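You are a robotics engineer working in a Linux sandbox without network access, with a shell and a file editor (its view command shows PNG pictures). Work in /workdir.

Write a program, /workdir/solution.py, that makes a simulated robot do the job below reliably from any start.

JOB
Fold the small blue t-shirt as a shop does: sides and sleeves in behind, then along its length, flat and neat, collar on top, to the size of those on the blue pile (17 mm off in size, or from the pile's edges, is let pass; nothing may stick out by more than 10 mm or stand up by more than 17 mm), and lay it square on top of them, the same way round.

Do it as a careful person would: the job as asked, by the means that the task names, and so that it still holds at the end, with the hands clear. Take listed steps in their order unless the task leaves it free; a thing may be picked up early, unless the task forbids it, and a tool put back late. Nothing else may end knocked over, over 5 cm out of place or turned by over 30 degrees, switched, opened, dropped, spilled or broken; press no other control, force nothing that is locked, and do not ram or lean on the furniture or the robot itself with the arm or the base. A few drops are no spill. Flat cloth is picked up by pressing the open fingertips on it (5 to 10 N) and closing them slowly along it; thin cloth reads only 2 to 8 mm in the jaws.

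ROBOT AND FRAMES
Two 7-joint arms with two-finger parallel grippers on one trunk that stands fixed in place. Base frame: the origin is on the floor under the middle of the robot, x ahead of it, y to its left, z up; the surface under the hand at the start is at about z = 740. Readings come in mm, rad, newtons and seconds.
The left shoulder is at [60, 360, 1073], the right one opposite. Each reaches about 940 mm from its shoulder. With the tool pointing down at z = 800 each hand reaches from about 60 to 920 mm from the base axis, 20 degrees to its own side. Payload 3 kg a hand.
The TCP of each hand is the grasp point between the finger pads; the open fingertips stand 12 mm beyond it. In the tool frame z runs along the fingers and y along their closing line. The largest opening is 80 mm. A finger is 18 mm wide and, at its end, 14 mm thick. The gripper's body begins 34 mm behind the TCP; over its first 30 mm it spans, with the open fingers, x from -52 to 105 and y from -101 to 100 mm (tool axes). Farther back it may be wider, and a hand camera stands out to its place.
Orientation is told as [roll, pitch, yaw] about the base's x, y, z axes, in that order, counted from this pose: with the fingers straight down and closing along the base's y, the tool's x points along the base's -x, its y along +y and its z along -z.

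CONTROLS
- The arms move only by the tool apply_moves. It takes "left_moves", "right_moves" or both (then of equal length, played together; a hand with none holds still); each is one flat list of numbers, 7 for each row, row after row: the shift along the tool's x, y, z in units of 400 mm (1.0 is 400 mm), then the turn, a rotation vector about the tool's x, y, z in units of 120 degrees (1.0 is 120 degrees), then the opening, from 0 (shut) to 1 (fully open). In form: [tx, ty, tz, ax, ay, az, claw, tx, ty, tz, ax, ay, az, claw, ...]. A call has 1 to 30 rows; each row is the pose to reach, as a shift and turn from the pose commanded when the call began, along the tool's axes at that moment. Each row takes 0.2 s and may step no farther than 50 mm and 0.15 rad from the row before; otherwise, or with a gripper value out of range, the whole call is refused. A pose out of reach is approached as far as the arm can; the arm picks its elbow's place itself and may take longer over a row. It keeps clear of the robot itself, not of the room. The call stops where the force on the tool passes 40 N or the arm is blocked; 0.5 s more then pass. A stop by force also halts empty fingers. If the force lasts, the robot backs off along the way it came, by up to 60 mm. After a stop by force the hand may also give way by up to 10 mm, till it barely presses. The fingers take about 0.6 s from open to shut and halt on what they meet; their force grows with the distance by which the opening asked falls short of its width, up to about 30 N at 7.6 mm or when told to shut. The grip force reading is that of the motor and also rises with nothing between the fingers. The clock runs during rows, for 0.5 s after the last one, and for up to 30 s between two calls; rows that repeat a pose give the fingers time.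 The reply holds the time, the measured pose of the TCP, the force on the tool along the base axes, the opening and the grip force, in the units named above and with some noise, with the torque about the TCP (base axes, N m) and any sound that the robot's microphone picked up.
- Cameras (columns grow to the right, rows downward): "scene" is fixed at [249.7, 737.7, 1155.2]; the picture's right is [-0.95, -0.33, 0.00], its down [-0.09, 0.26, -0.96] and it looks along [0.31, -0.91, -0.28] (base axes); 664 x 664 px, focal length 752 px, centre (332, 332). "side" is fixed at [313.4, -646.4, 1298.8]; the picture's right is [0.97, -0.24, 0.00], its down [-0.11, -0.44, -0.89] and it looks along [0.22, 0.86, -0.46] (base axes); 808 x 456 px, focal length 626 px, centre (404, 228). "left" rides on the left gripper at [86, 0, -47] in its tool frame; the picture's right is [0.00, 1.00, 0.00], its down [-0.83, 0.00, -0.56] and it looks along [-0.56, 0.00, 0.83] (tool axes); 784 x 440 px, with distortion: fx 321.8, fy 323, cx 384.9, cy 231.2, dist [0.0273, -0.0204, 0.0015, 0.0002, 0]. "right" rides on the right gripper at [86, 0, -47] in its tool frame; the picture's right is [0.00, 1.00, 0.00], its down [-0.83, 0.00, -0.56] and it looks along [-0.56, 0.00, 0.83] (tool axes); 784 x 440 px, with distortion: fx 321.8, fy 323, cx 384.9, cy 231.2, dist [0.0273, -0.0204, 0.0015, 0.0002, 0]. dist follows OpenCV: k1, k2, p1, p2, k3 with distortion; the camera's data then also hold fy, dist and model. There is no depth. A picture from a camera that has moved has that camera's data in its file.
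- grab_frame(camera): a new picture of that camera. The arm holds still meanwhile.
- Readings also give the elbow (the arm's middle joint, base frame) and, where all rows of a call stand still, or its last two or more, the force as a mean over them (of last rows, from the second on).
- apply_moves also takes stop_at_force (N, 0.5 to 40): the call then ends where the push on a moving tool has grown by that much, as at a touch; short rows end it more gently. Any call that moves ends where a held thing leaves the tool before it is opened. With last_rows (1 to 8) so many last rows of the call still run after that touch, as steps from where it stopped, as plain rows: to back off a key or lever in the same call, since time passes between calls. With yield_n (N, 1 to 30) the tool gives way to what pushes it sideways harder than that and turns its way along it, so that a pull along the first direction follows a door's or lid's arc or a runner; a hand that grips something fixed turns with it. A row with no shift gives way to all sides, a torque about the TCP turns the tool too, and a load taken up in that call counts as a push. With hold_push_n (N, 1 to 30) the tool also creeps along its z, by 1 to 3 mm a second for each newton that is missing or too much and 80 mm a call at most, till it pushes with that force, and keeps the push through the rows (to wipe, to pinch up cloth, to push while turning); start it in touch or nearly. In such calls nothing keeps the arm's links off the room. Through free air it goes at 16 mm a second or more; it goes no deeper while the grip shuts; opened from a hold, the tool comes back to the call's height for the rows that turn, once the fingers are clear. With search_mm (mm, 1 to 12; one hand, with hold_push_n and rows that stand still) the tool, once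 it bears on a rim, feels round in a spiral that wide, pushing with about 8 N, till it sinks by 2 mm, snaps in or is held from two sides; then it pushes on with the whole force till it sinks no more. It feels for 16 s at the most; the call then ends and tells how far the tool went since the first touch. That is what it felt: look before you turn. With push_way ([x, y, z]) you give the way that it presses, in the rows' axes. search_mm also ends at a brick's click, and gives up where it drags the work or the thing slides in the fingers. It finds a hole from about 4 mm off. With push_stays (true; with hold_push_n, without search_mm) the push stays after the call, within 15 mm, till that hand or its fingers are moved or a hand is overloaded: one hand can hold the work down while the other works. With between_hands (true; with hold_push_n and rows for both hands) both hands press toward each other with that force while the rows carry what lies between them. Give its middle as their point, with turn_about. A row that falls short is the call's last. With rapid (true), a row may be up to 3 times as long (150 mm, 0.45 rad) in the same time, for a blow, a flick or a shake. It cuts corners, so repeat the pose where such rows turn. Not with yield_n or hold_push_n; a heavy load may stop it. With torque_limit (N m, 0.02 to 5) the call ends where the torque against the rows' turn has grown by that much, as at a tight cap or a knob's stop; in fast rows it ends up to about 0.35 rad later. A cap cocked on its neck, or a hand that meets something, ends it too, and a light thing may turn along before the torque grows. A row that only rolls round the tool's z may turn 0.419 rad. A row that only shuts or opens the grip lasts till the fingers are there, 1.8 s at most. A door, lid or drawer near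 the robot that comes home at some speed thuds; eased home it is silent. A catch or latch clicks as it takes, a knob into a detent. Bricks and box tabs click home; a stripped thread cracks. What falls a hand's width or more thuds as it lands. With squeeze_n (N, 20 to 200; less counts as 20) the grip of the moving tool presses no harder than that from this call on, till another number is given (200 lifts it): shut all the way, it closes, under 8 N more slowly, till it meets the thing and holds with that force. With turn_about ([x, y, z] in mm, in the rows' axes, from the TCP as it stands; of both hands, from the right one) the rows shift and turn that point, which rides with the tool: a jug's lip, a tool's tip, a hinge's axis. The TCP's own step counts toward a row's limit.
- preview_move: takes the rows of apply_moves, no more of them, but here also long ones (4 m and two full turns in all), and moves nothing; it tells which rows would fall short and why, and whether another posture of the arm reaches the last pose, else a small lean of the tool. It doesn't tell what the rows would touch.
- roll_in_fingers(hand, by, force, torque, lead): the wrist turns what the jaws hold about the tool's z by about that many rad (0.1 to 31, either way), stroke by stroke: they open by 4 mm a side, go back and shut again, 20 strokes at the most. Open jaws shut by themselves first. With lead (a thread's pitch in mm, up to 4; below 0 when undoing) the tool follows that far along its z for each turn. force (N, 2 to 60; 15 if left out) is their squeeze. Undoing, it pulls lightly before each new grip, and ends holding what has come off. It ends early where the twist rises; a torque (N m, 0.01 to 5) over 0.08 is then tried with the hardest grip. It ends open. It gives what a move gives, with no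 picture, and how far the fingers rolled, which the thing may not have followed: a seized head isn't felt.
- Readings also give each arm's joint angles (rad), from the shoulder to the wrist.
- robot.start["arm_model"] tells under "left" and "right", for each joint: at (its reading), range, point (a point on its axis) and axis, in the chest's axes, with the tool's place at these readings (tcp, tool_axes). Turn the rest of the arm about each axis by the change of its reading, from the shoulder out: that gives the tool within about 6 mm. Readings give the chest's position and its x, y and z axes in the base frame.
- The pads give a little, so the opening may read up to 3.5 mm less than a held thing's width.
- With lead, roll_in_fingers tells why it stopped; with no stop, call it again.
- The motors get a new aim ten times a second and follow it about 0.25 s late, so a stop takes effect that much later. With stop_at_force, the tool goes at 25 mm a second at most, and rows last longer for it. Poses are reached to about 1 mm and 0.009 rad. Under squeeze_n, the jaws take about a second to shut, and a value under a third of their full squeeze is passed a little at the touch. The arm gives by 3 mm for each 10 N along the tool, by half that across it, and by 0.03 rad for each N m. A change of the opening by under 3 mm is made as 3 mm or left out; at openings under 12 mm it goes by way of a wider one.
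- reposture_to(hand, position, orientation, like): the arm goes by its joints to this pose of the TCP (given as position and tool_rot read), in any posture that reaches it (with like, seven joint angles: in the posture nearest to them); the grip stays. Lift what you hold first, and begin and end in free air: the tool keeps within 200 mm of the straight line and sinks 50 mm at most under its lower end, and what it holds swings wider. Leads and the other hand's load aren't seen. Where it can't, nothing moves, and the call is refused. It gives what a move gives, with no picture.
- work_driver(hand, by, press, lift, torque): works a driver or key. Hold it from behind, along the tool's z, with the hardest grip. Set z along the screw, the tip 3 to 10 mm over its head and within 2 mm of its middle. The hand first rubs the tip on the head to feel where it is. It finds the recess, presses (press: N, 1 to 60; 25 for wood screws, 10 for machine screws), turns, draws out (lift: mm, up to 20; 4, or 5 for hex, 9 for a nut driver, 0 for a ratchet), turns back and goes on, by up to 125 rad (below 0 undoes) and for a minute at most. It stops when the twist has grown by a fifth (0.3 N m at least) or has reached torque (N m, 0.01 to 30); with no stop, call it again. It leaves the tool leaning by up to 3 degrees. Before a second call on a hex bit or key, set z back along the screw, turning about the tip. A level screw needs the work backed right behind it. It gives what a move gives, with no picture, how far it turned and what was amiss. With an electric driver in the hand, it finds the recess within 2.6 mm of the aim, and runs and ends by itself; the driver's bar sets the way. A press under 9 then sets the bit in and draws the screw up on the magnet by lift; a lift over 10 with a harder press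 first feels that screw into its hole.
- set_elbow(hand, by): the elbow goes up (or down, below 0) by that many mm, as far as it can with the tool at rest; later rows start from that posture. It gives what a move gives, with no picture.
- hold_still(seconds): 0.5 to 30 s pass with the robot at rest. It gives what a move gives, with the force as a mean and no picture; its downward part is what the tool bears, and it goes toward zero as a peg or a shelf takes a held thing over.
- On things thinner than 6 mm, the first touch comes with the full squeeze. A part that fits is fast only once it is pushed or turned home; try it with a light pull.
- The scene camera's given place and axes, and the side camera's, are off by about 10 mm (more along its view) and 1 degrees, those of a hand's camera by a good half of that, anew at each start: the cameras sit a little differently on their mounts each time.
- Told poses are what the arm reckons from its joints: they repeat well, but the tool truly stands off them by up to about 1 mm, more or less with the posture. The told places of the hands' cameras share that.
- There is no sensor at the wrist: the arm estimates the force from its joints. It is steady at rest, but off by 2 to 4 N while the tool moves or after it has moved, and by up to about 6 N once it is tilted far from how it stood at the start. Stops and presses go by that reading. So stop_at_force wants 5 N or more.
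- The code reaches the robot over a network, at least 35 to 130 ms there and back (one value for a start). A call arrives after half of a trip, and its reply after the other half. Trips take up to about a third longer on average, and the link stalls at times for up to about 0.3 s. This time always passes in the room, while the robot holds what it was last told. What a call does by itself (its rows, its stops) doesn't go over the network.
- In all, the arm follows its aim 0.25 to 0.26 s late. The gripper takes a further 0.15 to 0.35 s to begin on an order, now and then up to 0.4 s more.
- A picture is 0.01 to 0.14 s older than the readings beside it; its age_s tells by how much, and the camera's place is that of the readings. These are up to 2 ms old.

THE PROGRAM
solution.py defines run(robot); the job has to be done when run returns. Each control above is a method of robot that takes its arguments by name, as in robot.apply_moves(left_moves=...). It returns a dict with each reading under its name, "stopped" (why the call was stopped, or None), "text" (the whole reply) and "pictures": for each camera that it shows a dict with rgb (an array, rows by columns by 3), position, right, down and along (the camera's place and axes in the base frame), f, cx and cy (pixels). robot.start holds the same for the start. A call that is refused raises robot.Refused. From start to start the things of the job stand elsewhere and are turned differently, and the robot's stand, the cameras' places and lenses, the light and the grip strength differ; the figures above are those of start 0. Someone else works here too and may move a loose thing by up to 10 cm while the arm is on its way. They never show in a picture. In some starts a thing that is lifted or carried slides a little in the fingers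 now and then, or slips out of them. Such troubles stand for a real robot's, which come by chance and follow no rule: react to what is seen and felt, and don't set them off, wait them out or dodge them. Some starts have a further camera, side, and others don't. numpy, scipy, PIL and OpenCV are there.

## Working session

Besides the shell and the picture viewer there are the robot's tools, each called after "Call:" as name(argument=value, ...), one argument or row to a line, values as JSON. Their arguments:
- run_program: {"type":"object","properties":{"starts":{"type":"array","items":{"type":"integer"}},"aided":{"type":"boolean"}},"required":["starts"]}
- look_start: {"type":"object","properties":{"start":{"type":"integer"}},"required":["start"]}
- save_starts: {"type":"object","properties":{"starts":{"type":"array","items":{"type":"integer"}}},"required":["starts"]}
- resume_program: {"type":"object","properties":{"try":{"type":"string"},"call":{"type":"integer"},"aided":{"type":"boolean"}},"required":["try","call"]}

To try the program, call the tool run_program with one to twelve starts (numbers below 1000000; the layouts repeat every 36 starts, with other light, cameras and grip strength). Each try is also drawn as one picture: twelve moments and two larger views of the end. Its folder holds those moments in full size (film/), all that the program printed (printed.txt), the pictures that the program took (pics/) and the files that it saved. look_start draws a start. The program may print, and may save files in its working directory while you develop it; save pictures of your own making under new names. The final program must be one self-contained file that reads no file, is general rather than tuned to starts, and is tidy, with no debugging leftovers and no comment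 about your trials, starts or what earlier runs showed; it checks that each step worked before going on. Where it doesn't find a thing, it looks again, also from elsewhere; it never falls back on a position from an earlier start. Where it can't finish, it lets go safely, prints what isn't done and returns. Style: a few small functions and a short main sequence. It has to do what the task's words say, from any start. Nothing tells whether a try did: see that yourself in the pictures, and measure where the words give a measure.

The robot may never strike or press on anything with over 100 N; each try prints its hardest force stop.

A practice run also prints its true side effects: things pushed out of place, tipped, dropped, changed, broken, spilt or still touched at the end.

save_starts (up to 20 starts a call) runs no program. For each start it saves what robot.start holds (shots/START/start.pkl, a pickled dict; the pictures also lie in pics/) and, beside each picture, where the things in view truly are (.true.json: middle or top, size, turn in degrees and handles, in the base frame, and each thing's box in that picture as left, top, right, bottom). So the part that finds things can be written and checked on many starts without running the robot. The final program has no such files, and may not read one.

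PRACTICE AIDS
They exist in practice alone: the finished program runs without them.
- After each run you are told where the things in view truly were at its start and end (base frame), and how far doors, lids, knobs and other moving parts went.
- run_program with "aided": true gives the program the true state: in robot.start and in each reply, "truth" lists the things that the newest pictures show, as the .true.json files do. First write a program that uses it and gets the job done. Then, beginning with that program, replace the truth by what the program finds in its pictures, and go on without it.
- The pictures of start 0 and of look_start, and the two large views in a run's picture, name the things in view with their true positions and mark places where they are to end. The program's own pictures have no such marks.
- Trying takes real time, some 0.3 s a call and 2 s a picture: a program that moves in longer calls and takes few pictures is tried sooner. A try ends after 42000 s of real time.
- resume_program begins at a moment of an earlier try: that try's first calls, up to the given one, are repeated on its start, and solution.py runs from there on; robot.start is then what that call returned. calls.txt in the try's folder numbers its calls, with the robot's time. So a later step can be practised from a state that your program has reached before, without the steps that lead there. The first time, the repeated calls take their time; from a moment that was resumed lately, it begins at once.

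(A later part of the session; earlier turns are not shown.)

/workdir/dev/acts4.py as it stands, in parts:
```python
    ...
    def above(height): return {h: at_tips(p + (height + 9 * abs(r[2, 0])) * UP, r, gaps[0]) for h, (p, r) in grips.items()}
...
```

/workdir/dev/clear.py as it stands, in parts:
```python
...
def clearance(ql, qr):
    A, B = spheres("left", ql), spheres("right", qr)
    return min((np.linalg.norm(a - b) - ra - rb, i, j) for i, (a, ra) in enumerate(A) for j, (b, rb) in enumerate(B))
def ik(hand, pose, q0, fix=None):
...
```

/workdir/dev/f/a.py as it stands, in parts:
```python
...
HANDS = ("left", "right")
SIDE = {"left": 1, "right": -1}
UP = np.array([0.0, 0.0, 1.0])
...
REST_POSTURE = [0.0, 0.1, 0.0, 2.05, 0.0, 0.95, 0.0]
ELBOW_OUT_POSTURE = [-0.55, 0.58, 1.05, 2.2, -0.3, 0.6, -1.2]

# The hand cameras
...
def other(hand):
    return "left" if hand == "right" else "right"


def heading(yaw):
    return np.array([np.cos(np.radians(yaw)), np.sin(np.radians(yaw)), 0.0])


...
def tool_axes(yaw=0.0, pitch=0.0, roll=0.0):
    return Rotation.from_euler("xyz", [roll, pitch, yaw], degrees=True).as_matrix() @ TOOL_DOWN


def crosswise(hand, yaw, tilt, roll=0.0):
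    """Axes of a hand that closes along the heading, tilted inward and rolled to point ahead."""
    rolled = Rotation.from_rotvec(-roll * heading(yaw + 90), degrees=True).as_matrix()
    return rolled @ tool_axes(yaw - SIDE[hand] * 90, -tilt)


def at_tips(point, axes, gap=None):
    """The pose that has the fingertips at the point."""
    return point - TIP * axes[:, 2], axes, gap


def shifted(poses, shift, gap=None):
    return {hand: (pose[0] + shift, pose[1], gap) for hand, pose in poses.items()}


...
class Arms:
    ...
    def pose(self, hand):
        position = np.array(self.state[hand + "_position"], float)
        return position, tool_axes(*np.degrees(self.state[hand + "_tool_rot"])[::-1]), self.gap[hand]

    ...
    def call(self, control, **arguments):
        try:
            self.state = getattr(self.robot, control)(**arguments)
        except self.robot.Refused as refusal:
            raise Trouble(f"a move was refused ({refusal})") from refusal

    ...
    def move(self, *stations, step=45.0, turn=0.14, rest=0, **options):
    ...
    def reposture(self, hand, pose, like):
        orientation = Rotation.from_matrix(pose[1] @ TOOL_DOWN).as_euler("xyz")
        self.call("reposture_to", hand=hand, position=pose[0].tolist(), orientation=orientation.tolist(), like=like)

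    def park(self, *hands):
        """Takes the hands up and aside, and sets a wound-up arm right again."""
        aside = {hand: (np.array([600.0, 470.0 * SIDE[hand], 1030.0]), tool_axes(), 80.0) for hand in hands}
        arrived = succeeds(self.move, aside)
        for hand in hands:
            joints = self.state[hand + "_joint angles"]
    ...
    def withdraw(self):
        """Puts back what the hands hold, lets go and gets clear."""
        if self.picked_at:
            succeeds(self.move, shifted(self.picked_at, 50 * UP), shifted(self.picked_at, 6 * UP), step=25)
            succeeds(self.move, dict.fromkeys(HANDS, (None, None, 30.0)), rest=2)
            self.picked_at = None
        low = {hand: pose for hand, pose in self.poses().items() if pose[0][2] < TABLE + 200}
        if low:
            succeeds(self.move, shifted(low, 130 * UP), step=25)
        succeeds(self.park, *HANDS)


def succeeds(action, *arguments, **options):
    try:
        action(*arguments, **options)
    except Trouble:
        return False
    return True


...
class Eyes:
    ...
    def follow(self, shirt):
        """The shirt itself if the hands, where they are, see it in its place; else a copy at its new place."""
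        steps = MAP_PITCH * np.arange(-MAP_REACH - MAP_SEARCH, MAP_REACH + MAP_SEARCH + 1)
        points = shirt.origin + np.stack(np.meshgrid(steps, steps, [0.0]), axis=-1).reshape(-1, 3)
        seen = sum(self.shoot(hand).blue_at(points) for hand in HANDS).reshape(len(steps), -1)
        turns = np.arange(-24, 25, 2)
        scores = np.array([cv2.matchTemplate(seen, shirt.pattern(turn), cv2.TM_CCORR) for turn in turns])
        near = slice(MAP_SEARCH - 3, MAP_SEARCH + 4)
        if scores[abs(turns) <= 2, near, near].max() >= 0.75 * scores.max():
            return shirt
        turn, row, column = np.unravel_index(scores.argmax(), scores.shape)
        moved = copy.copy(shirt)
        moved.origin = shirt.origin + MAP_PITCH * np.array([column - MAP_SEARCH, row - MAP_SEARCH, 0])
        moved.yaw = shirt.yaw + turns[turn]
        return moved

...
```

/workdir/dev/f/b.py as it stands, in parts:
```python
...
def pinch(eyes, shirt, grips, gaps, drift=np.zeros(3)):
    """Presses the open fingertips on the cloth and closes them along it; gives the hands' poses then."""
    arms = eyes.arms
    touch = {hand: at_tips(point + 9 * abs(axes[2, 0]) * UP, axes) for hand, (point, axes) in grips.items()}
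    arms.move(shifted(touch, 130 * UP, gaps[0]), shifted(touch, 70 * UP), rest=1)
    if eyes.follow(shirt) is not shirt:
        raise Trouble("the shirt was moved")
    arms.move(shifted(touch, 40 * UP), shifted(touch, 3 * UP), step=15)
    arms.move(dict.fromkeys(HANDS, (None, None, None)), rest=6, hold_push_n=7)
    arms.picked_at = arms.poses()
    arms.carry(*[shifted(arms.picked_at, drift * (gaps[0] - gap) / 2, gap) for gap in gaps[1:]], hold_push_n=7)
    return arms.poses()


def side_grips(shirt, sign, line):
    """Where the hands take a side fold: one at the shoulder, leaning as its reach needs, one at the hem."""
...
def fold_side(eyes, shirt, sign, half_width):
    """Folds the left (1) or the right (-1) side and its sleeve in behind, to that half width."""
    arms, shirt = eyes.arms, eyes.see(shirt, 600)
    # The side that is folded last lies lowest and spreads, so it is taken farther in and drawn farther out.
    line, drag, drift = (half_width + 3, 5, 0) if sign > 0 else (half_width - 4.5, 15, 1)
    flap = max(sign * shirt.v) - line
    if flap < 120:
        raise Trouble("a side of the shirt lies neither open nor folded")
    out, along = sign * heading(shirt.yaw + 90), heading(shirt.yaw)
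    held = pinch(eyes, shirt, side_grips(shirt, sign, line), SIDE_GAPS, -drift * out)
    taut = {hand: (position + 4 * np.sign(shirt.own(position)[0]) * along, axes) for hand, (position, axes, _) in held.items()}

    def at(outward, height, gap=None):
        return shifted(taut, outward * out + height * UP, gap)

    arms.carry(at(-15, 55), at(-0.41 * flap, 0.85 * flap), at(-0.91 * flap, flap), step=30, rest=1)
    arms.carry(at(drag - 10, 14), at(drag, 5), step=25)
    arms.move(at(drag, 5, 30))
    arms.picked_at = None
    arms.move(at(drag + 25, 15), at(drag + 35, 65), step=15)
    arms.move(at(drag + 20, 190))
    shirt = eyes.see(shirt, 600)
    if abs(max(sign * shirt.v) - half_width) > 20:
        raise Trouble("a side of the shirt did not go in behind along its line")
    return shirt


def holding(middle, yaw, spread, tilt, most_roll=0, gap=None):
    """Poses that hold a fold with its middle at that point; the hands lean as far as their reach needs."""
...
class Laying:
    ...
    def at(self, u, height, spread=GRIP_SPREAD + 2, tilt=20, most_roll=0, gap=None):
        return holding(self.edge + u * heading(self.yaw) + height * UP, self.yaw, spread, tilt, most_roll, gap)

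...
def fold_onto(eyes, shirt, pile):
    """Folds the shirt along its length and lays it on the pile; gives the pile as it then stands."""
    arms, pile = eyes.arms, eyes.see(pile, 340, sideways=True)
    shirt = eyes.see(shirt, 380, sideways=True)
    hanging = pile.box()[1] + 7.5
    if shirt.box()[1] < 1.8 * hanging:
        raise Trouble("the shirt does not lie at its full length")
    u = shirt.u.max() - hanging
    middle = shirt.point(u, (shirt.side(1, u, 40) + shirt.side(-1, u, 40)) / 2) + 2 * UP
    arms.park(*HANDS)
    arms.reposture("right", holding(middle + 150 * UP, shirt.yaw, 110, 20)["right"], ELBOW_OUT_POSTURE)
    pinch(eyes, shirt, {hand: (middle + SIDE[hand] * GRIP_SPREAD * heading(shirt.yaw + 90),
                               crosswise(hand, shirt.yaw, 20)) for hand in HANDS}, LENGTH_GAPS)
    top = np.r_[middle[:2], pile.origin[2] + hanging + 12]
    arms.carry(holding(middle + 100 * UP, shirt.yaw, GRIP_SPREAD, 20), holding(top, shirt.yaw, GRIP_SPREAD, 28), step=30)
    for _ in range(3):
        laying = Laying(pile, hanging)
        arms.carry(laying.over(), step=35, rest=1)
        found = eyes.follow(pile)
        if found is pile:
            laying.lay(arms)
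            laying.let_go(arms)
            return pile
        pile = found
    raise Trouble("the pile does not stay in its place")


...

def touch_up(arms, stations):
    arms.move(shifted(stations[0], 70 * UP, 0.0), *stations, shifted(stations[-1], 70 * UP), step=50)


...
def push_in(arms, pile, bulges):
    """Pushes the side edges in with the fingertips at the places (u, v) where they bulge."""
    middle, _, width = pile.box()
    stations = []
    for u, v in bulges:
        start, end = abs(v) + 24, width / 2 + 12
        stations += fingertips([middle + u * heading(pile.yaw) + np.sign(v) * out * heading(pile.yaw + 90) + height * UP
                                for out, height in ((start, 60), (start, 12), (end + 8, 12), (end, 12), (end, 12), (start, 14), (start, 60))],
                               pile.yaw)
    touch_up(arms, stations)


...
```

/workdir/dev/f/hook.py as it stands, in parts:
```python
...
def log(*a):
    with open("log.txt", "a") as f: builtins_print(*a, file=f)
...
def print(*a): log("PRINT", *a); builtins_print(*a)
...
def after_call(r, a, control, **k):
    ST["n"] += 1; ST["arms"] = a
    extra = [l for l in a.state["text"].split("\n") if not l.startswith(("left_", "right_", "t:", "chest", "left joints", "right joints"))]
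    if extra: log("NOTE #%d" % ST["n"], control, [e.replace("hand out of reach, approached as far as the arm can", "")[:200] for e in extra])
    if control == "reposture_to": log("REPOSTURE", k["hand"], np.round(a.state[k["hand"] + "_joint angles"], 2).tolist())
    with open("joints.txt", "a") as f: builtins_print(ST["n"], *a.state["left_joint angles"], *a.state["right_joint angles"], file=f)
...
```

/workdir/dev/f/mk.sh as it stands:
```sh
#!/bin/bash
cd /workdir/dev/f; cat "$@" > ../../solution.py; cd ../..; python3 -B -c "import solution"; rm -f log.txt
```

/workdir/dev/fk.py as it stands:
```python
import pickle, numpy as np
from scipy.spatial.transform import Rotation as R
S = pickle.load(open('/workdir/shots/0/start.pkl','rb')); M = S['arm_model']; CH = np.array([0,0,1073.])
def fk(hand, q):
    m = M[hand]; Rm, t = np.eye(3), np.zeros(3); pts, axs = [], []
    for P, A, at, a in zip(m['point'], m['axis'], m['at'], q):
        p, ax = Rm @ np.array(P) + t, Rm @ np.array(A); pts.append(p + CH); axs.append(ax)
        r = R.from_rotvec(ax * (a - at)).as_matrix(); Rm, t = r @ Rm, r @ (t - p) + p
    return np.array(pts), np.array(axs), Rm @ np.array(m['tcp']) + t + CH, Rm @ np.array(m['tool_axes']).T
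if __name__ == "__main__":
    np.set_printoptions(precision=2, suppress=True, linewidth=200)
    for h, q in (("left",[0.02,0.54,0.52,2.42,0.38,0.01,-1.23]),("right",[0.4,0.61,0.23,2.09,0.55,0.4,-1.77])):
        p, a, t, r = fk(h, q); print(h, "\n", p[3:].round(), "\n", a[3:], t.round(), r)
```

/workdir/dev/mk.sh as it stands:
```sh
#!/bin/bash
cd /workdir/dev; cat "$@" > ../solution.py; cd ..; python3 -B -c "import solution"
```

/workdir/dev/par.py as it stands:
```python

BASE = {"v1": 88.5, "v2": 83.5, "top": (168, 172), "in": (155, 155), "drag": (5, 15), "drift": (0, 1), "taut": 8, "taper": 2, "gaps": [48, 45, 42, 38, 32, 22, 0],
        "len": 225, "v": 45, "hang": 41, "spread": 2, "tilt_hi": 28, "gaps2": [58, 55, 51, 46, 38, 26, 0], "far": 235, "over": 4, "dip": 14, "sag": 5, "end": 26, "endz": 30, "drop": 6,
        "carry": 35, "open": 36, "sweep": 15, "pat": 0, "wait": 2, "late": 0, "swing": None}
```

```bash
cd /workdir/dev; cat hm.py; python3 sil.py 021 h2 | cut -c1-110
```

```text
import sys, glob, pickle, cv2, numpy as np, os, types
def heading(y): return np.array([np.cos(np.radians(y)), np.sin(np.radians(y)), 0])
def project(s, pts):
    l = (pts - s["position"]) @ s["axes"]
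    x, y = l[..., 0] / l[..., 2], l[..., 1] / l[..., 2]
    k1, k2, p1, p2, k3 = s["dist"]; r = x * x + y * y; g = 1 + r * (k1 + r * (k2 + r * k3)); K = s["lens"]
    return ((x * g + 2 * p1 * x * y + p2 * (r + 2 * x * x)) * K[0, 0] + K[0, 2]).astype(np.float32), ((y * g + p1 * (r + 2 * y * y) + 2 * p2 * x * y) * K[1, 1] + K[1, 2]).astype(np.float32)
def hmap(f, ur=150, vr=125, res=1.0):
    if os.path.exists(f + ".npz"):
        d = np.load(f + ".npz"); return d["h"], d["im"], d["cost"], pickle.load(open(f, "rb"))[0]
    spot, yaw, shots = pickle.load(open(f, "rb"))
    U, V = np.meshgrid(np.arange(ur, -ur, -res), np.arange(vr, -vr, -res), indexing="ij")
    base = spot * [1, 1, 0] + U[..., None] * heading(yaw) + V[..., None] * heading(yaw + 90)
    zs = np.arange(736, 836 if spot[2] > 770 else 795, 1.0)
    gs = []
    for s in shots:
        g = np.log(s["rgb"].astype(np.float32).sum(2) + 30)
        g = cv2.GaussianBlur(g, (0, 0), 0.7) - cv2.GaussianBlur(g, (0, 0), 5)
        gs.append(g / np.sqrt(cv2.GaussianBlur(g * g, (0, 0), 4) + 1e-5))
    costs = []
    for z in zs:
        w = np.array([cv2.remap(g, *project(s, base + [0, 0, z]), cv2.INTER_LINEAR) for s, g in zip(shots, gs)])
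        costs.append(cv2.GaussianBlur(w.var(0), (0, 0), 3.5) / cv2.GaussianBlur((w * w).mean(0) + 1e-3, (0, 0), 3.5))
    costs = np.array(costs); h = zs[costs.argmin(0)]; h = cv2.medianBlur(h.astype(np.float32), 5)
    im = cv2.remap(shots[2]["rgb"], *project(shots[2], base + h[..., None] * [0, 0, 1]), cv2.INTER_LINEAR)
    np.savez(f + ".npz", h=h, im=im, cost=costs.min(0))
    return h, im, costs.min(0), spot
def picture(f):
    h, im, cost, spot = hmap(f)
    z0 = 782 if spot[2] > 770 else 740
    col = cv2.applyColorMap(np.clip((h - z0) * 255 / 50, 0, 255).astype(np.uint8), cv2.COLORMAP_TURBO)
    col[cost > 0.62] = 128; col[h < z0 + 2] = 30
    im = np.clip(im[:, :, ::-1] * 200. / np.percentile(im, 90), 0, 255).astype(np.uint8)
    ok = (cost < 0.62) & (h > z0 + 3)
    cv2.putText(col, "med %.0f p90 %.0f p99 %.0f" % tuple(np.percentile(h[ok] - z0, [50, 90, 99])), (2, 12), 0, 0.45, (255, 255, 255), 1)
    cv2.putText(im, f.split("/")[-2].replace("_start", "/") + " " + os.path.basename(f)[:-4], (2, 12), 0, 0.45, (0, 0, 255), 1)
    return im, col
if __name__ == "__main__":
    per = int(sys.argv[3]) if len(sys.argv) > 3 else 3
    ds = sorted([d for r in sys.argv[1].split(",") for d in glob.glob("/workdir/runs/" + r + "*")], key=lambda d: (d.split("_start")[0], int(d.split("start")[-1].split("_")[0])))
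    tiles = [np.hstack(picture(d + "/" + n + ".pkl")) for d in ds for n in sys.argv[2].split(",") if os.path.exists(d + "/" + n + ".pkl")]
    per = min(per, len(tiles))
    while len(tiles) % per: tiles.append(np.zeros_like(tiles[0]))
    m = np.vstack([np.hstack(tiles[i:i + per]) for i in range(0, len(tiles), per)])
    bar = cv2.applyColorMap(np.tile(np.linspace(0, 255, 500).astype(np.uint8), (16, 1)), cv2.COLORMAP_TURBO)
    for k in range(0, 50, 10): cv2.putText(bar, str(k), (k * 10, 13), 0, 0.45, (255, 255, 255), 1)
    cv2.imwrite("/workdir/dev/m.png", np.vstack([m, np.pad(bar, ((0, 0), (0, m.shape[1] - 500), (0, 0)))]))
021/541 h2 strip  L 88 86 89 89 84 R 91 93 95 94 89 near -114 -118 -116 far 111 108 top  start 541

021/543 h2 strip  L 90 89 90 91 90 R 88 93 95 97 95 near -106 -113 -111 far 120 115 top  start 543

021/544 h2 strip  L 88 91 94 97 84 R 84 87 87 88 86 near -115 -120 -113 far 111 118 top  start 544

021/546 h2 strip  L 89 86 86 86 81 R 86 87 91 94 92 near -110 -114 -114 far 114 112 top  start 546

021/549 h2 strip  L 85 86 89 92 91 R 87 91 96 95 90 near -110 -115 -112 far 113 111 top  start 549

021/550 h2 strip  L 92 88 92 94 87 R 88 89 92 91 90 near -113 -116 -112 far 116 122 top  start 550

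021/551 h2 strip  L 87 87 90 93 93 R 88 89 91 93 91 near -108 -113 -106 far 119 120 top  start 551

021/552 h2 strip  L 92 88 90 87 84 R 82 84 90 93 94 near -110 -116 -111 far 122 118 top  start 552

021/554 h2 strip  L 84 88 90 91 90 R 87 87 89 88 87 near -112 -117 -113 far 114 115 top  start 554

021/556 h2 strip  L 86 89 93 94 95 R 90 91 92 92 92 near -114 -117 -109 far 117 117 top  start 556

021/557 h2 strip  L 85 86 91 93 92 R 86 88 91 94 93 near -112 -117 -113 far 116 120 top  start 557

021/559 h2 strip  L 89 90 94 93 94 R 88 87 86 88 87 near -109 -116 -112 far 113 117 top  start 559
```

View /workdir/dev/m.png

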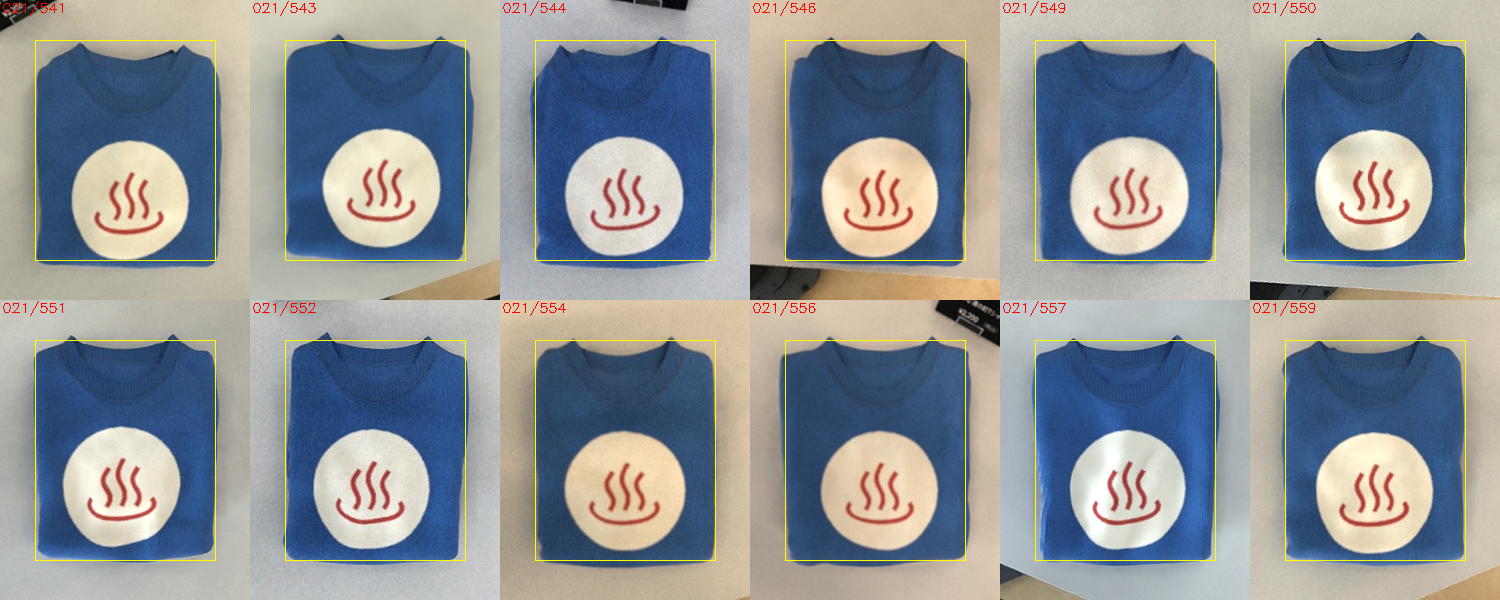

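```bash
cd /workdir/dev; python3 hm.py 021 h2 3; for n in 550 551 557 554 546 541 543 549 552 556 559 544; do grep -E "^SEE" ../runs/021_start$n/log.txt | grep -E "u=\[-2[6-9]" | tail -1 | cut -d' ' -f3- | sed "s/^/$n /" | cut -c1-130; done
```

```text
550 o=[578.  65. 745.] yaw=16.5 u=[-292 158] v=[-93 87] L [81. 79. 83. 85. 86.] R [87. 88. 89. 89. 93.]
551 o=[604. 143. 746.] yaw=12.1 u=[-295 155] v=[-94 86] L [85. 82. 82. 82. 84.] R [90. 91. 90. 93. 90.]
557 o=[588.  83. 746.] yaw=11.3 u=[-294 156] v=[-88 88] L [85. 81. 79. 82. 88.] R [85. 83. 85. 87. 85.]
554 o=[636. -52. 746.] yaw=2.1 u=[-290 156] v=[-89 84] L [80. 80. 80. 83. 79.] R [86. 86. 87. 88. 86.]
546 o=[569.  -4. 746.] yaw=3.6 u=[-289 157] v=[-86 86] L [85. 83. 85. 84. 86.] R [83. 82. 85. 85. 83.]
541 o=[579. 169. 746.] yaw=-2.4 u=[-292 158] v=[-89 88] L [85. 86. 87. 86. 87.] R [85. 86. 88. 87. 86.]
543 o=[577.  57. 745.] yaw=-1.0 u=[-290 158] v=[-85 94] L [91. 92. 94. 93. 93.] R [80. 83. 82. 83. 80.]
549 o=[647. -29. 746.] yaw=10.6 u=[-291 157] v=[-88 82] L [81. 81. 82. 82. 80.] R [87. 83. 86. 87. 85.]
552 o=[573. 144. 746.] yaw=8.7 u=[-292 159] v=[-90 84] L [83. 81. 80. 82. 81.] R [87. 89. 88. 90. 87.]
556 o=[537.   6. 745.] yaw=4.9 u=[-289 155] v=[-88 90] L [88. 88. 89. 88. 87.] R [86. 87. 88. 87. 81.]
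559 o=[615.  -3. 746.] yaw=3.5 u=[-289 155] v=[-86 86] L [86. 85. 86. 85. 84.] R [86. 83. 85. 84. 85.]
544 o=[610.  38. 746.] yaw=5.0 u=[-291 161] v=[-87 93] L [85. 89. 89. 87. 92.] R [80. 83. 84. 86. 85.]
```

View /workdir/dev/m.png

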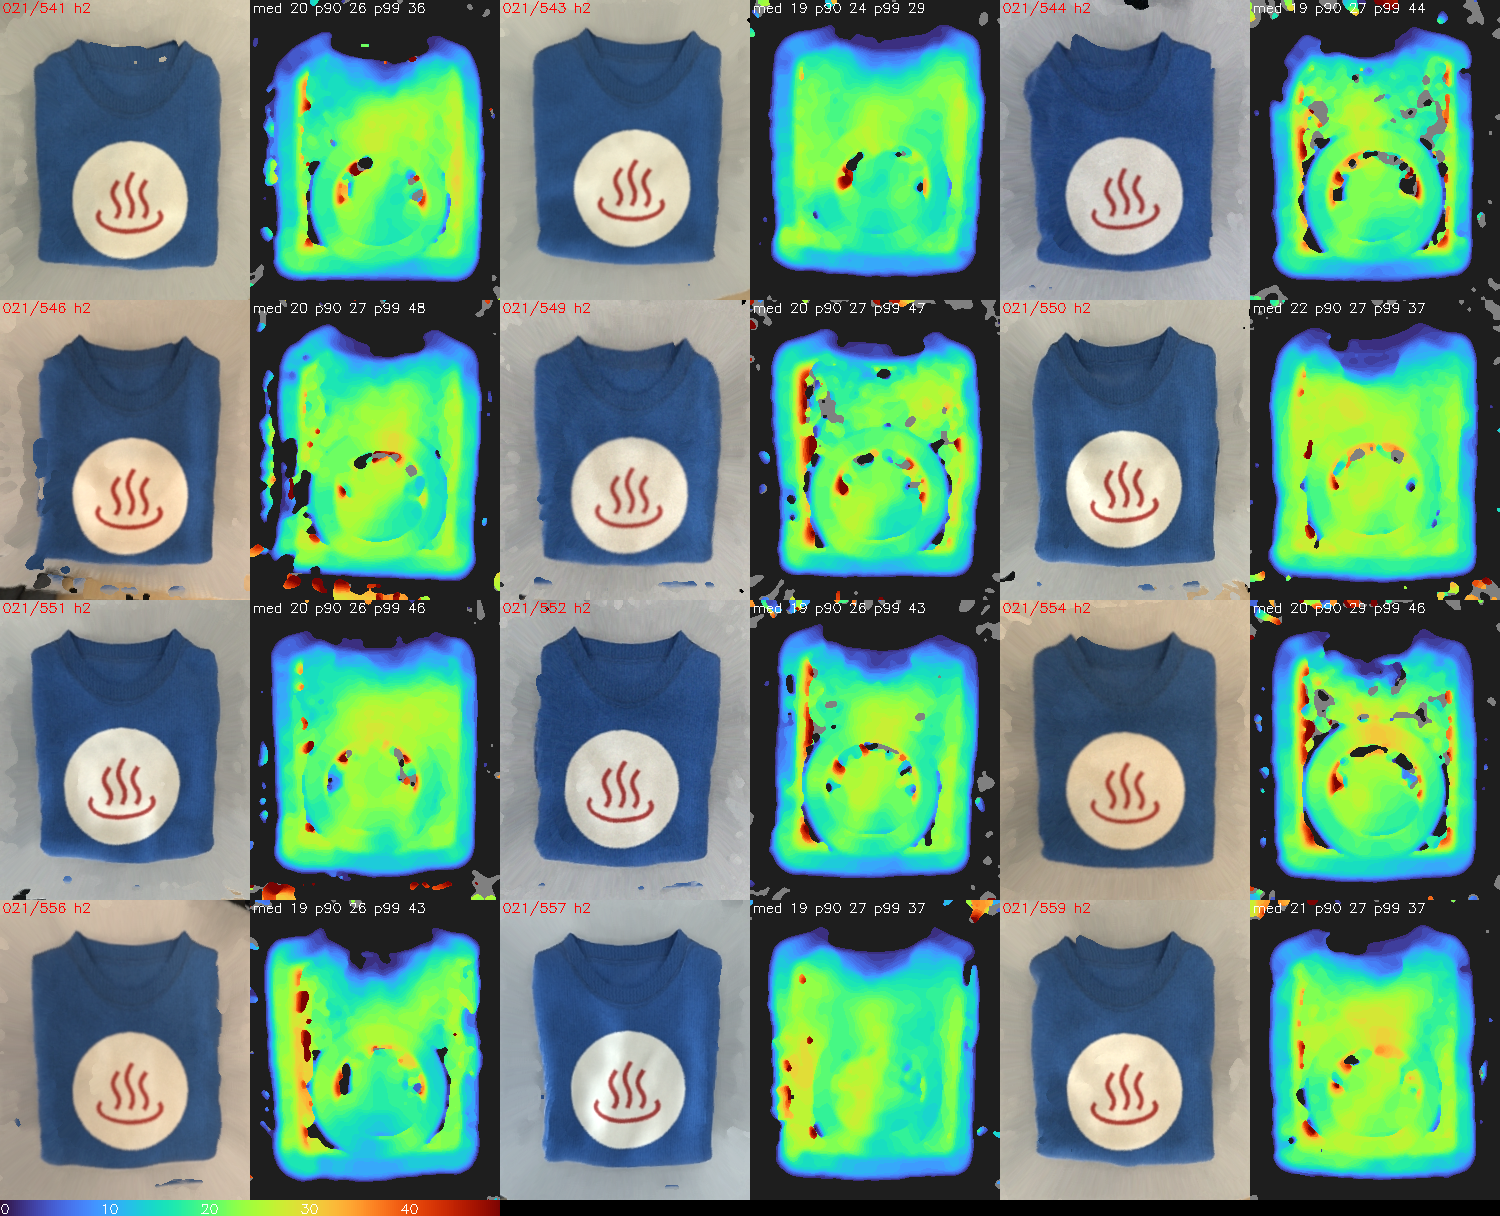

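```bash
cd /workdir/dev; cat > cl3.py <<'EOF'
import sys,glob,numpy as np
from clear import clearance, fk
np.set_printoptions(precision=0,suppress=True,linewidth=200)
for d,rng in (("549",(54,62)),("549",(76,82)),("541",(60,64)),("554",(57,60))):
    J=np.loadtxt('/workdir/runs/021_start'+d+'/joints.txt')
    for r in J:
        if rng[0]<=r[0]<=rng[1]:
            L,R=fk("left",r[1:8]),fk("right",r[8:15])
            print(d,int(r[0]),"%.0f(%d,%d)"%clearance(r[1:8],r[8:15]),"L e",L[0][3],"w",L[0][5],"t",L[2],"| R e",R[0][3],"w",R[0][5],"t",R[2], np.round(r[8:15],2).tolist())
EOF
python3 cl3.py; ls ../runs/021_start549/film; grep -E "pinched" ../runs/021_start549/log.txt
```

```text
549 55 48(8,3) L e [ 250.  239. 1309.] w [347.  70. 968.] t [373. -13. 761.] | R e [ 342. -202. 1120.] w [641. -10. 952.] t [743.  50. 761.] [0.48, 1.17, 0.11, 1.05, -0.24, 0.77, 0.52]
549 56 48(8,3) L e [ 252.  235. 1306.] w [348.  70. 962.] t [373. -14. 755.] | R e [ 343. -202. 1114.] w [642.  -9. 948.] t [744.  51. 757.] [0.48, 1.19, 0.11, 1.03, -0.24, 0.77, 0.51]
549 57 48(8,3) L e [ 252.  235. 1306.] w [348.  71. 962.] t [374. -13. 755.] | R e [ 343. -202. 1114.] w [641.  -9. 946.] t [744.  52. 756.] [0.48, 1.19, 0.11, 1.03, -0.23, 0.76, 0.51]
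549 58 7(8,3) L e [ 219.  225. 1325.] w [ 362.  -81. 1125.] t [ 393. -162.  917.] | R e [ 323. -281. 1250.] w [ 662. -141. 1110.] t [774. -97. 920.] [0.25, 0.74, 0.14, 1.41, -0.17, 0.83, 0.29]
549 59 49(8,3) L e [ 249.  239. 1311.] w [343.  75. 967.] t [368. -10. 760.] | R e [ 342. -199. 1109.] w [644.  -5. 950.] t [748.  56. 760.] [0.5, 1.21, 0.1, 1.0, -0.21, 0.78, 0.5]
549 60 49(8,3) L e [ 248.  239. 1311.] w [342.  75. 966.] t [368.  -9. 760.] | R e [ 342. -198. 1108.] w [644.  -4. 950.] t [748.  57. 760.] [0.5, 1.21, 0.1, 0.99, -0.21, 0.78, 0.5]
549 61 47(8,3) L e [ 200.  279. 1357.] w [ 322.  105. 1027.] t [362.  26. 820.] | R e [ 332. -187. 1123.] w [ 641.   29. 1012.] t [743.  90. 821.] [0.54, 1.16, 0.1, 0.91, -0.2, 0.92, 0.52]
549 62 32(8,3) L e [  92.  302. 1393.] w [ 303.   75. 1152.] t [365.  11. 946.] | R e [ 319. -203. 1195.] w [ 640.   15. 1136.] t [744.  75. 946.] [0.52, 0.93, 0.11, 1.0, -0.18, 1.05, 0.49]
549 76 41(8,3) L e [ 264.  182. 1256.] w [370. -62. 968.] t [ 393. -147.  761.] | R e [ 353. -250. 1165.] w [ 656. -122.  949.] t [769. -76. 760.] [0.35, 1.03, 0.05, 1.34, -0.13, 0.61, 0.28]
549 77 44(8,3) L e [ 263.  181. 1256.] w [368. -63. 967.] t [ 391. -148.  760.] | R e [ 354. -250. 1165.] w [ 656. -122.  949.] t [769. -76. 760.] [0.35, 1.03, 0.05, 1.33, -0.13, 0.61, 0.28]
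549 78 29(8,3) L e [ 251.  184. 1272.] w [ 373.  -98. 1027.] t [ 399. -181.  820.] | R e [ 343. -272. 1210.] w [ 660. -155. 1010.] t [ 775. -114.  821.] [0.29, 0.88, 0.06, 1.44, -0.12, 0.65, 0.22]
549 79 -7(8,3) L e [ 210.  229. 1332.] w [ 362.  -85. 1152.] t [ 395. -166.  945.] | R e [ 312. -276. 1263.] w [ 658. -140. 1135.] t [773. -98. 947.] [0.3, 0.7, 0.08, 1.42, -0.1, 0.86, 0.23]
549 80 363(0,0) L e [ 155.  379. 1385.] w [ 513.  451. 1239.] t [ 600.  469. 1032.] | R e [ 312. -276. 1263.] w [ 658. -140. 1135.] t [773. -98. 946.] [0.3, 0.7, 0.08, 1.42, -0.1, 0.85, 0.23]
549 81 403(2,0) L e [ 155.  379. 1385.] w [ 513.  451. 1239.] t [ 600.  469. 1032.] | R e [ 222. -297. 1349.] w [ 555. -147. 1495.] t [ 583. -118. 1274.] [0.31, 0.31, 0.14, 1.1, 0.02, 1.97, 0.26]
541 60 113(5,8) L e [ 340.  318. 1236.] w [617. 251. 966.] t [703. 228. 760.] | R e [ 229. -128. 1229.] w [300. 154. 964.] t [312. 243. 758.] [0.84, 0.83, 0.35, 1.75, -0.45, 0.62, 1.49]
541 61 85(5,8) L e [ 315.  337. 1275.] w [ 614.  283. 1025.] t [704. 265. 820.] | R e [ 218. -129. 1241.] w [ 299.  190. 1025.] t [313. 278. 819.] [0.86, 0.79, 0.39, 1.64, -0.39, 0.78, 1.46]
541 62 23(5,8) L e [ 270.  335. 1322.] w [ 616.  266. 1150.] t [703. 248. 944.] | R e [ 193. -172. 1305.] w [ 293.  175. 1152.] t [313. 263. 946.] [0.79, 0.55, 0.46, 1.7, -0.28, 0.96, 1.4]
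541 63 471(0,0) L e [ 270.  335. 1322.] w [ 616.  266. 1151.] t [704. 248. 945.] | R e [ 161. -377. 1383.] w [ 518. -451. 1237.] t [ 603. -468. 1030.] [-0.06, 0.06, -0.14, 2.1, 0.01, 0.98, -0.22]
541 64 424(0,2) L e [ 185.  318. 1372.] w [ 530.  176. 1494.] t [ 544.  142. 1272.] | R e [ 160. -377. 1383.] w [ 517. -451. 1237.] t [ 604. -469. 1030.] [-0.06, 0.06, -0.14, 2.1, 0.01, 0.98, -0.21]
554 57 80(8,2) L e [ 234.  222. 1313.] w [330.  74. 962.] t [363.  -8. 755.] | R e [ 350. -227. 1144.] w [639. -48. 948.] t [741.  11. 756.] [0.38, 1.1, 0.18, 1.22, -0.36, 0.7, 0.67]
554 58 39(8,3) L e [ 193.  222. 1337.] w [ 332.  -79. 1126.] t [ 365. -161.  920.] | R e [ 308. -310. 1280.] w [ 637. -182. 1108.] t [ 750. -141.  918.] [0.13, 0.63, 0.22, 1.62, -0.26, 0.75, 0.43]
554 59 83(8,2) L e [ 229.  227. 1319.] w [325.  80. 967.] t [358.  -1. 760.] | R e [ 348. -221. 1141.] w [641. -41. 952.] t [744.  17. 761.] [0.41, 1.11, 0.15, 1.19, -0.32, 0.71, 0.65]
554 60 84(8,2) L e [ 229.  225. 1318.] w [326.  78. 967.] t [359.  -4. 760.] | R e [ 348. -221. 1139.] w [642. -41. 952.] t [745.  16. 760.] [0.41, 1.11, 0.15, 1.18, -0.32, 0.72, 0.65]
00_0s.png
01_17s.png
02_34s.png
03_51s.png
04_68s.png
05_93s.png
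06_108s.png
07_129s.png
08_159s.png
09_194s.png
10_237s.png
11_275s.png
pinched  #57 t=88 rt=385 | l [373. -13. 755.] w=4.2 | r [745.  50. 756.] w=4.5
pinched  #74 t=119 rt=716 | l [ 393. -132.  755.] w=3.8 | r [762. -64. 756.] w=3.8
pinched  #96 t=171 rt=1391 | l [574.   2. 759.] w=8.4 | r [591. -88. 759.] w=8.0
```

```bash
cd /workdir/dev; cat > cl4.py <<'EOF'
import numpy as np, sys
from clear import clearance, ik, fk
exec(open('f/a.py').read()+open('f/b.py').read())
np.set_printoptions(precision=2,suppress=True,linewidth=200)
def nearest(h,pose,like):
    q=ik(h,pose,like)
    for _ in range(25):
        p,a,t,r=fk(h,q); J=np.array([np.r_[np.cross(ax,t-pt),300*ax] for pt,ax in zip(p,a)]).T
        n=np.linalg.svd(J)[2][-1]; q=ik(h,pose,q+0.5*n*(n@(like-q)))
    return q
def go(h,q,a,b,n=8):
    s=Rotation.from_matrix(a[1].T@b[1]).as_rotvec()
    for f in np.arange(1,n+1)/n: q=ik(h,(a[0]+f*(b[0]-a[0]),a[1]@Rotation.from_rotvec(f*s).as_matrix()),q)
    return q
class S:
    def __init__(s,c,yaw): s.yaw=yaw; s.origin=np.r_[c,745.]+55*heading(yaw)
    def point(s,u,v): return s.origin+u*heading(s.yaw)+v*heading(s.yaw+90)
    def end(s,sign,v): return 131 if sign>0 else -284
D=np.array([-1,0,1,0,-1,0,0.7])
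for c,yaw in (((593,-65),9),((600,-100),20),((577,-83),2),((560,-20),20),((524,143),-2),((600,150),-5),((490,-100),0)):
  for sign in (1,-1):
    sh=S(c,yaw); 
    if sign<0: sh.origin=sh.origin+30*heading(yaw+90)
    g=side_grips(sh,sign,86); far=list(g)[0]; out=sign*heading(yaw+90); res=[]
    for by in (0,0.4,0.7):
        P=lambda o,z:{h:at_tips(g[h][0]+o*out+z*UP,g[h][1]) for h in HANDS}
        q={h:go(h,np.array([-0.09,0.05,-0.12,2.11,0.01,0.98,-0.21]),(np.array([600.,470*SIDE[h],1030]),tool_axes()),P(0,130)[h]) for h in HANDS}
        if by: q[far]=nearest(far,P(0,130)[far],q[far]+by*D)
        way=[(0,130),(0,0),(-70,145),(-155,170),(10,5),(45,65),(35,120)]; cl=[]
        for a,b in zip(way,way[1:]):
            q={h:go(h,q[h],P(*a)[h],P(*b)[h],3) for h in HANDS}; cl.append(clearance(q["left"],q["right"])[0])
        res.append("%4.0f e=%s j5=%.1f"%(min(cl),fk(far,q[far])[0][3].round().astype(int),q[far][4]))
    print(c,yaw,sign,far,*res,sep=" | ")
for c,yaw in (((513,42),16),((513,110),17),((570,-80),0),((470,-20),5)):
    m=np.r_[c,748.]; res=[]
    for by in (0,0.5,0.7,0.9):
        P=lambda z:holding(m+z*UP,yaw,45,20)
        q={h:go(h,np.array([-0.09,0.05,-0.12,2.11,0.01,0.98,-0.21]),(np.array([600.,470*SIDE[h],1030]),tool_axes()),P(130)[h],14) for h in HANDS}
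        if by: q["right"]=nearest("right",P(130)["right"],q["right"]+by*D)
        q={h:go(h,q[h],P(130)[h],P(0)[h],4) for h in HANDS}
        res.append("%4.0f j3=%.2f"%(clearance(q["left"],q["right"])[0],q["right"][2]))
    print(c,yaw,*res,sep=" | ")
EOF
timeout 550 python3 cl4.py
```

```text
(593, -65) | 9 | 1 | right |  -13 e=[ 312 -195 1199] j5=-0.3 |   23 e=[ 340 -237 1187] j5=-0.7 |   40 e=[ 356 -262 1170] j5=-1.0
(593, -65) | 9 | -1 | right |   14 e=[ 328 -281 1243] j5=-0.1 |   38 e=[ 346 -338 1229] j5=-0.5 |   59 e=[ 357 -375 1208] j5=-0.8
(600, -100) | 20 | 1 | right |  -17 e=[ 317 -207 1205] j5=-0.2 |  -16 e=[ 345 -249 1189] j5=-0.6 |   -2 e=[ 360 -274 1169] j5=-0.9
(600, -100) | 20 | -1 | right |  -24 e=[ 352 -277 1193] j5=-0.1 |  -23 e=[ 367 -323 1179] j5=-0.5 |  -17 e=[ 375 -348 1159] j5=-0.8
(577, -83) | 2 | 1 | right |   26 e=[ 323 -209 1195] j5=-0.2 |   62 e=[ 348 -250 1181] j5=-0.6 |   81 e=[ 362 -273 1163] j5=-0.9
(577, -83) | 2 | -1 | right |   44 e=[ 326 -294 1250] j5=-0.0 |   78 e=[ 343 -354 1236] j5=-0.4 |  101 e=[ 353 -393 1213] j5=-0.7
(560, -20) | 20 | 1 | left |  137 e=[ 287  292 1298] j5=-0.0 |  164 e=[ 307  354 1287] j5=-0.4 |  174 e=[ 321  399 1265] j5=-0.7
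(560, -20) | 20 | -1 | right |    6 e=[ 324 -258 1237] j5=-0.1 |   20 e=[ 347 -311 1221] j5=-0.6 |   37 e=[ 361 -345 1198] j5=-0.8
(524, 143) | -2 | 1 | left |   56 e=[ 291  328 1302] j5=-0.0 |   75 e=[ 301  390 1292] j5=-0.4 |   92 e=[ 307  437 1272] j5=-0.6
(524, 143) | -2 | -1 | left |   35 e=[ 306  254 1260] j5=-0.1 |   61 e=[ 333  309 1245] j5=-0.5 |   86 e=[ 350  345 1223] j5=-0.7
(600, 150) | -5 | 1 | left |    4 e=[ 338  323 1240] j5=-0.0 |   19 e=[ 347  382 1228] j5=-0.4 |   33 e=[ 352  421 1206] j5=-0.7
(600, 150) | -5 | -1 | left |  -11 e=[ 342  243 1190] j5=-0.1 |   12 e=[ 360  285 1177] j5=-0.5 |   33 e=[ 371  309 1158] j5=-0.8
(490, -100) | 0 | 1 | right |   77 e=[ 299 -231 1255] j5=-0.1 |  107 e=[ 331 -282 1238] j5=-0.5 |  125 e=[ 350 -314 1215] j5=-0.7
(490, -100) | 0 | -1 | right |   93 e=[ 274 -310 1315] j5=-0.1 |  119 e=[ 290 -370 1304] j5=-0.4 |  129 e=[ 302 -417 1285] j5=-0.6
(513, 42) | 16 |  -25 j3=0.34 |   18 j3=0.60 |   37 j3=0.69 |   53 j3=0.77
(513, 110) | 17 |  -15 j3=0.35 |   35 j3=0.63 |   49 j3=0.72 |   49 j3=0.82
(570, -80) | 0 |   11 j3=0.31 |   42 j3=0.57 |   61 j3=0.63 |   78 j3=0.70
(470, -20) | 5 |  -30 j3=0.36 |    5 j3=0.58 |   29 j3=0.60 |   50 j3=0.62
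```

```bash
cd /workdir/dev/f; python3 - <<'EOF'
a=open('a.py').read(); b=open('b.py').read(); h=open('hook.py').read()
def rep(s,o,n):
    assert s.count(o)==1,o
    return s.replace(o,n)
a=rep(a,"ELBOW_OUT_POSTURE = [-0.55, 0.58, 1.05, 2.2, -0.3, 0.6, -1.2]\n","ELBOW_OUT = np.array([-1, 0, 1, 0, -1, 0, 0.7])  # the way the joints go as the elbow swings outward\n")
a=rep(a,'''        self.call("reposture_to", hand=hand, position=pose[0].tolist(), orientation=orientation.tolist(), like=like)
''','''        self.call("reposture_to", hand=hand, position=pose[0].tolist(), orientation=orientation.tolist(), like=like)

    def swing_elbow_out(self, hand):
        """Makes room for the other arm; the hand stays where it is."""
        joints = np.array(self.state[hand + "_joint angles"])
        self.reposture(hand, self.pose(hand), (joints + (1.1 - joints[2]) * ELBOW_OUT).tolist())
''')
a=rep(a,'''            succeeds(self.move, shifted(self.picked_at, 50 * UP), shifted(self.picked_at, 6 * UP), step=25)
''','''            away = max(np.linalg.norm(self.pose(hand)[0] - self.picked_at[hand][0]) for hand in HANDS)
            succeeds(self.move, *[shifted(self.picked_at, z * UP) for z in (min(away, 150), 6)], step=25)
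''')
a=rep(a,">= 0.75 * scores.max()",">= 0.88 * scores.max()")
b=rep(b,'''    """Presses the open fingertips on the cloth and closes them along it; gives the hands' poses then."""
    arms = eyes.arms
''','''    """Presses the open fingertips on the cloth and closes them along it; gives the hands' poses then.

    The hand of the first grip goes ahead and makes room for the other.
    """
    arms, first = eyes.arms, next(iter(grips))
''')
b=rep(b,'''    arms.move(shifted(touch, 130 * UP, gaps[0]), shifted(touch, 70 * UP), rest=1)
''','''    above = shifted(touch, 130 * UP, gaps[0])
    arms.park(other(first))
    arms.move({first: above[first]})
    arms.swing_elbow_out(first)
    arms.move(above, shifted(touch, 70 * UP), rest=1)
''')
b=rep(b,"arms.move(at(drag + 20, 190))","arms.move(at(drag + 30, 120))")
b=rep(b,'''    arms.park(*HANDS)
    arms.reposture("right", holding(middle + 150 * UP, shirt.yaw, 110, 20)["right"], ELBOW_OUT_POSTURE)
''','')
b=rep(b,"crosswise(hand, shirt.yaw, 20)) for hand in HANDS}","crosswise(hand, shirt.yaw, 20)) for hand in (\"right\", \"left\")}")
b=rep(b,'''def touch_up(arms, stations):
''','''def touch_up(arms, stations):
    arms.park("left")
''')
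b=rep(b,"abs(v) + 24, width / 2 + 12","abs(v) + 24, width / 2 + 8")
h=rep(h,'''    if extra: log(''','''    extra = [e for e in extra if not e.startswith("stops so far")]
    if extra: log(''')
open('a.py','w').write(a); open('b.py','w').write(b); open('hook.py','w').write(h)
EOF
./mk.sh a.py b.py hook.py; cat > ../rep.py <<'EOF'
import sys,glob,re,numpy as np
from clear import clearance
for d in sorted(glob.glob('/workdir/runs/'+sys.argv[1]+'*'),key=lambda d:int(d.split('start')[-1].split('_')[0])%36):
    T=open(d+'/log.txt').read(); n=int(d.split('start')[-1].split('_')[0])
    J=np.loadtxt(d+'/joints.txt',ndmin=2); c=min((clearance(r[1:8],r[8:15]),int(r[0])) for r in J)
    O=re.findall(r"OUTLINE #\d+ (.*) max (\d+ \d+)",T); top=re.findall(r"top (\d+)\.0 mid",T); W=[float(x) for l in re.findall(r"pinched.*",T) for x in re.findall(r"w=([\d.]+)",l)]
    print("%d(%d)"%(n,n%36),"cl %.0f#%d"%(c[0][0],c[1]),*re.findall(r"far=\d+",T),"w%.1f"%min(W,default=0),"first",O[0][1] if O else "-","|",O[-1][0] if O else "-","x%d"%(len(O)-1),"top","/".join(top))
    for l in T.split("\n"):
        if l.startswith(("NOTE","VIEW")) or "MOVED" in l or (l.startswith("PRINT") and "Done:" not in l): print("     ",l[:230])
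EOF
```

```text
(no output)
```

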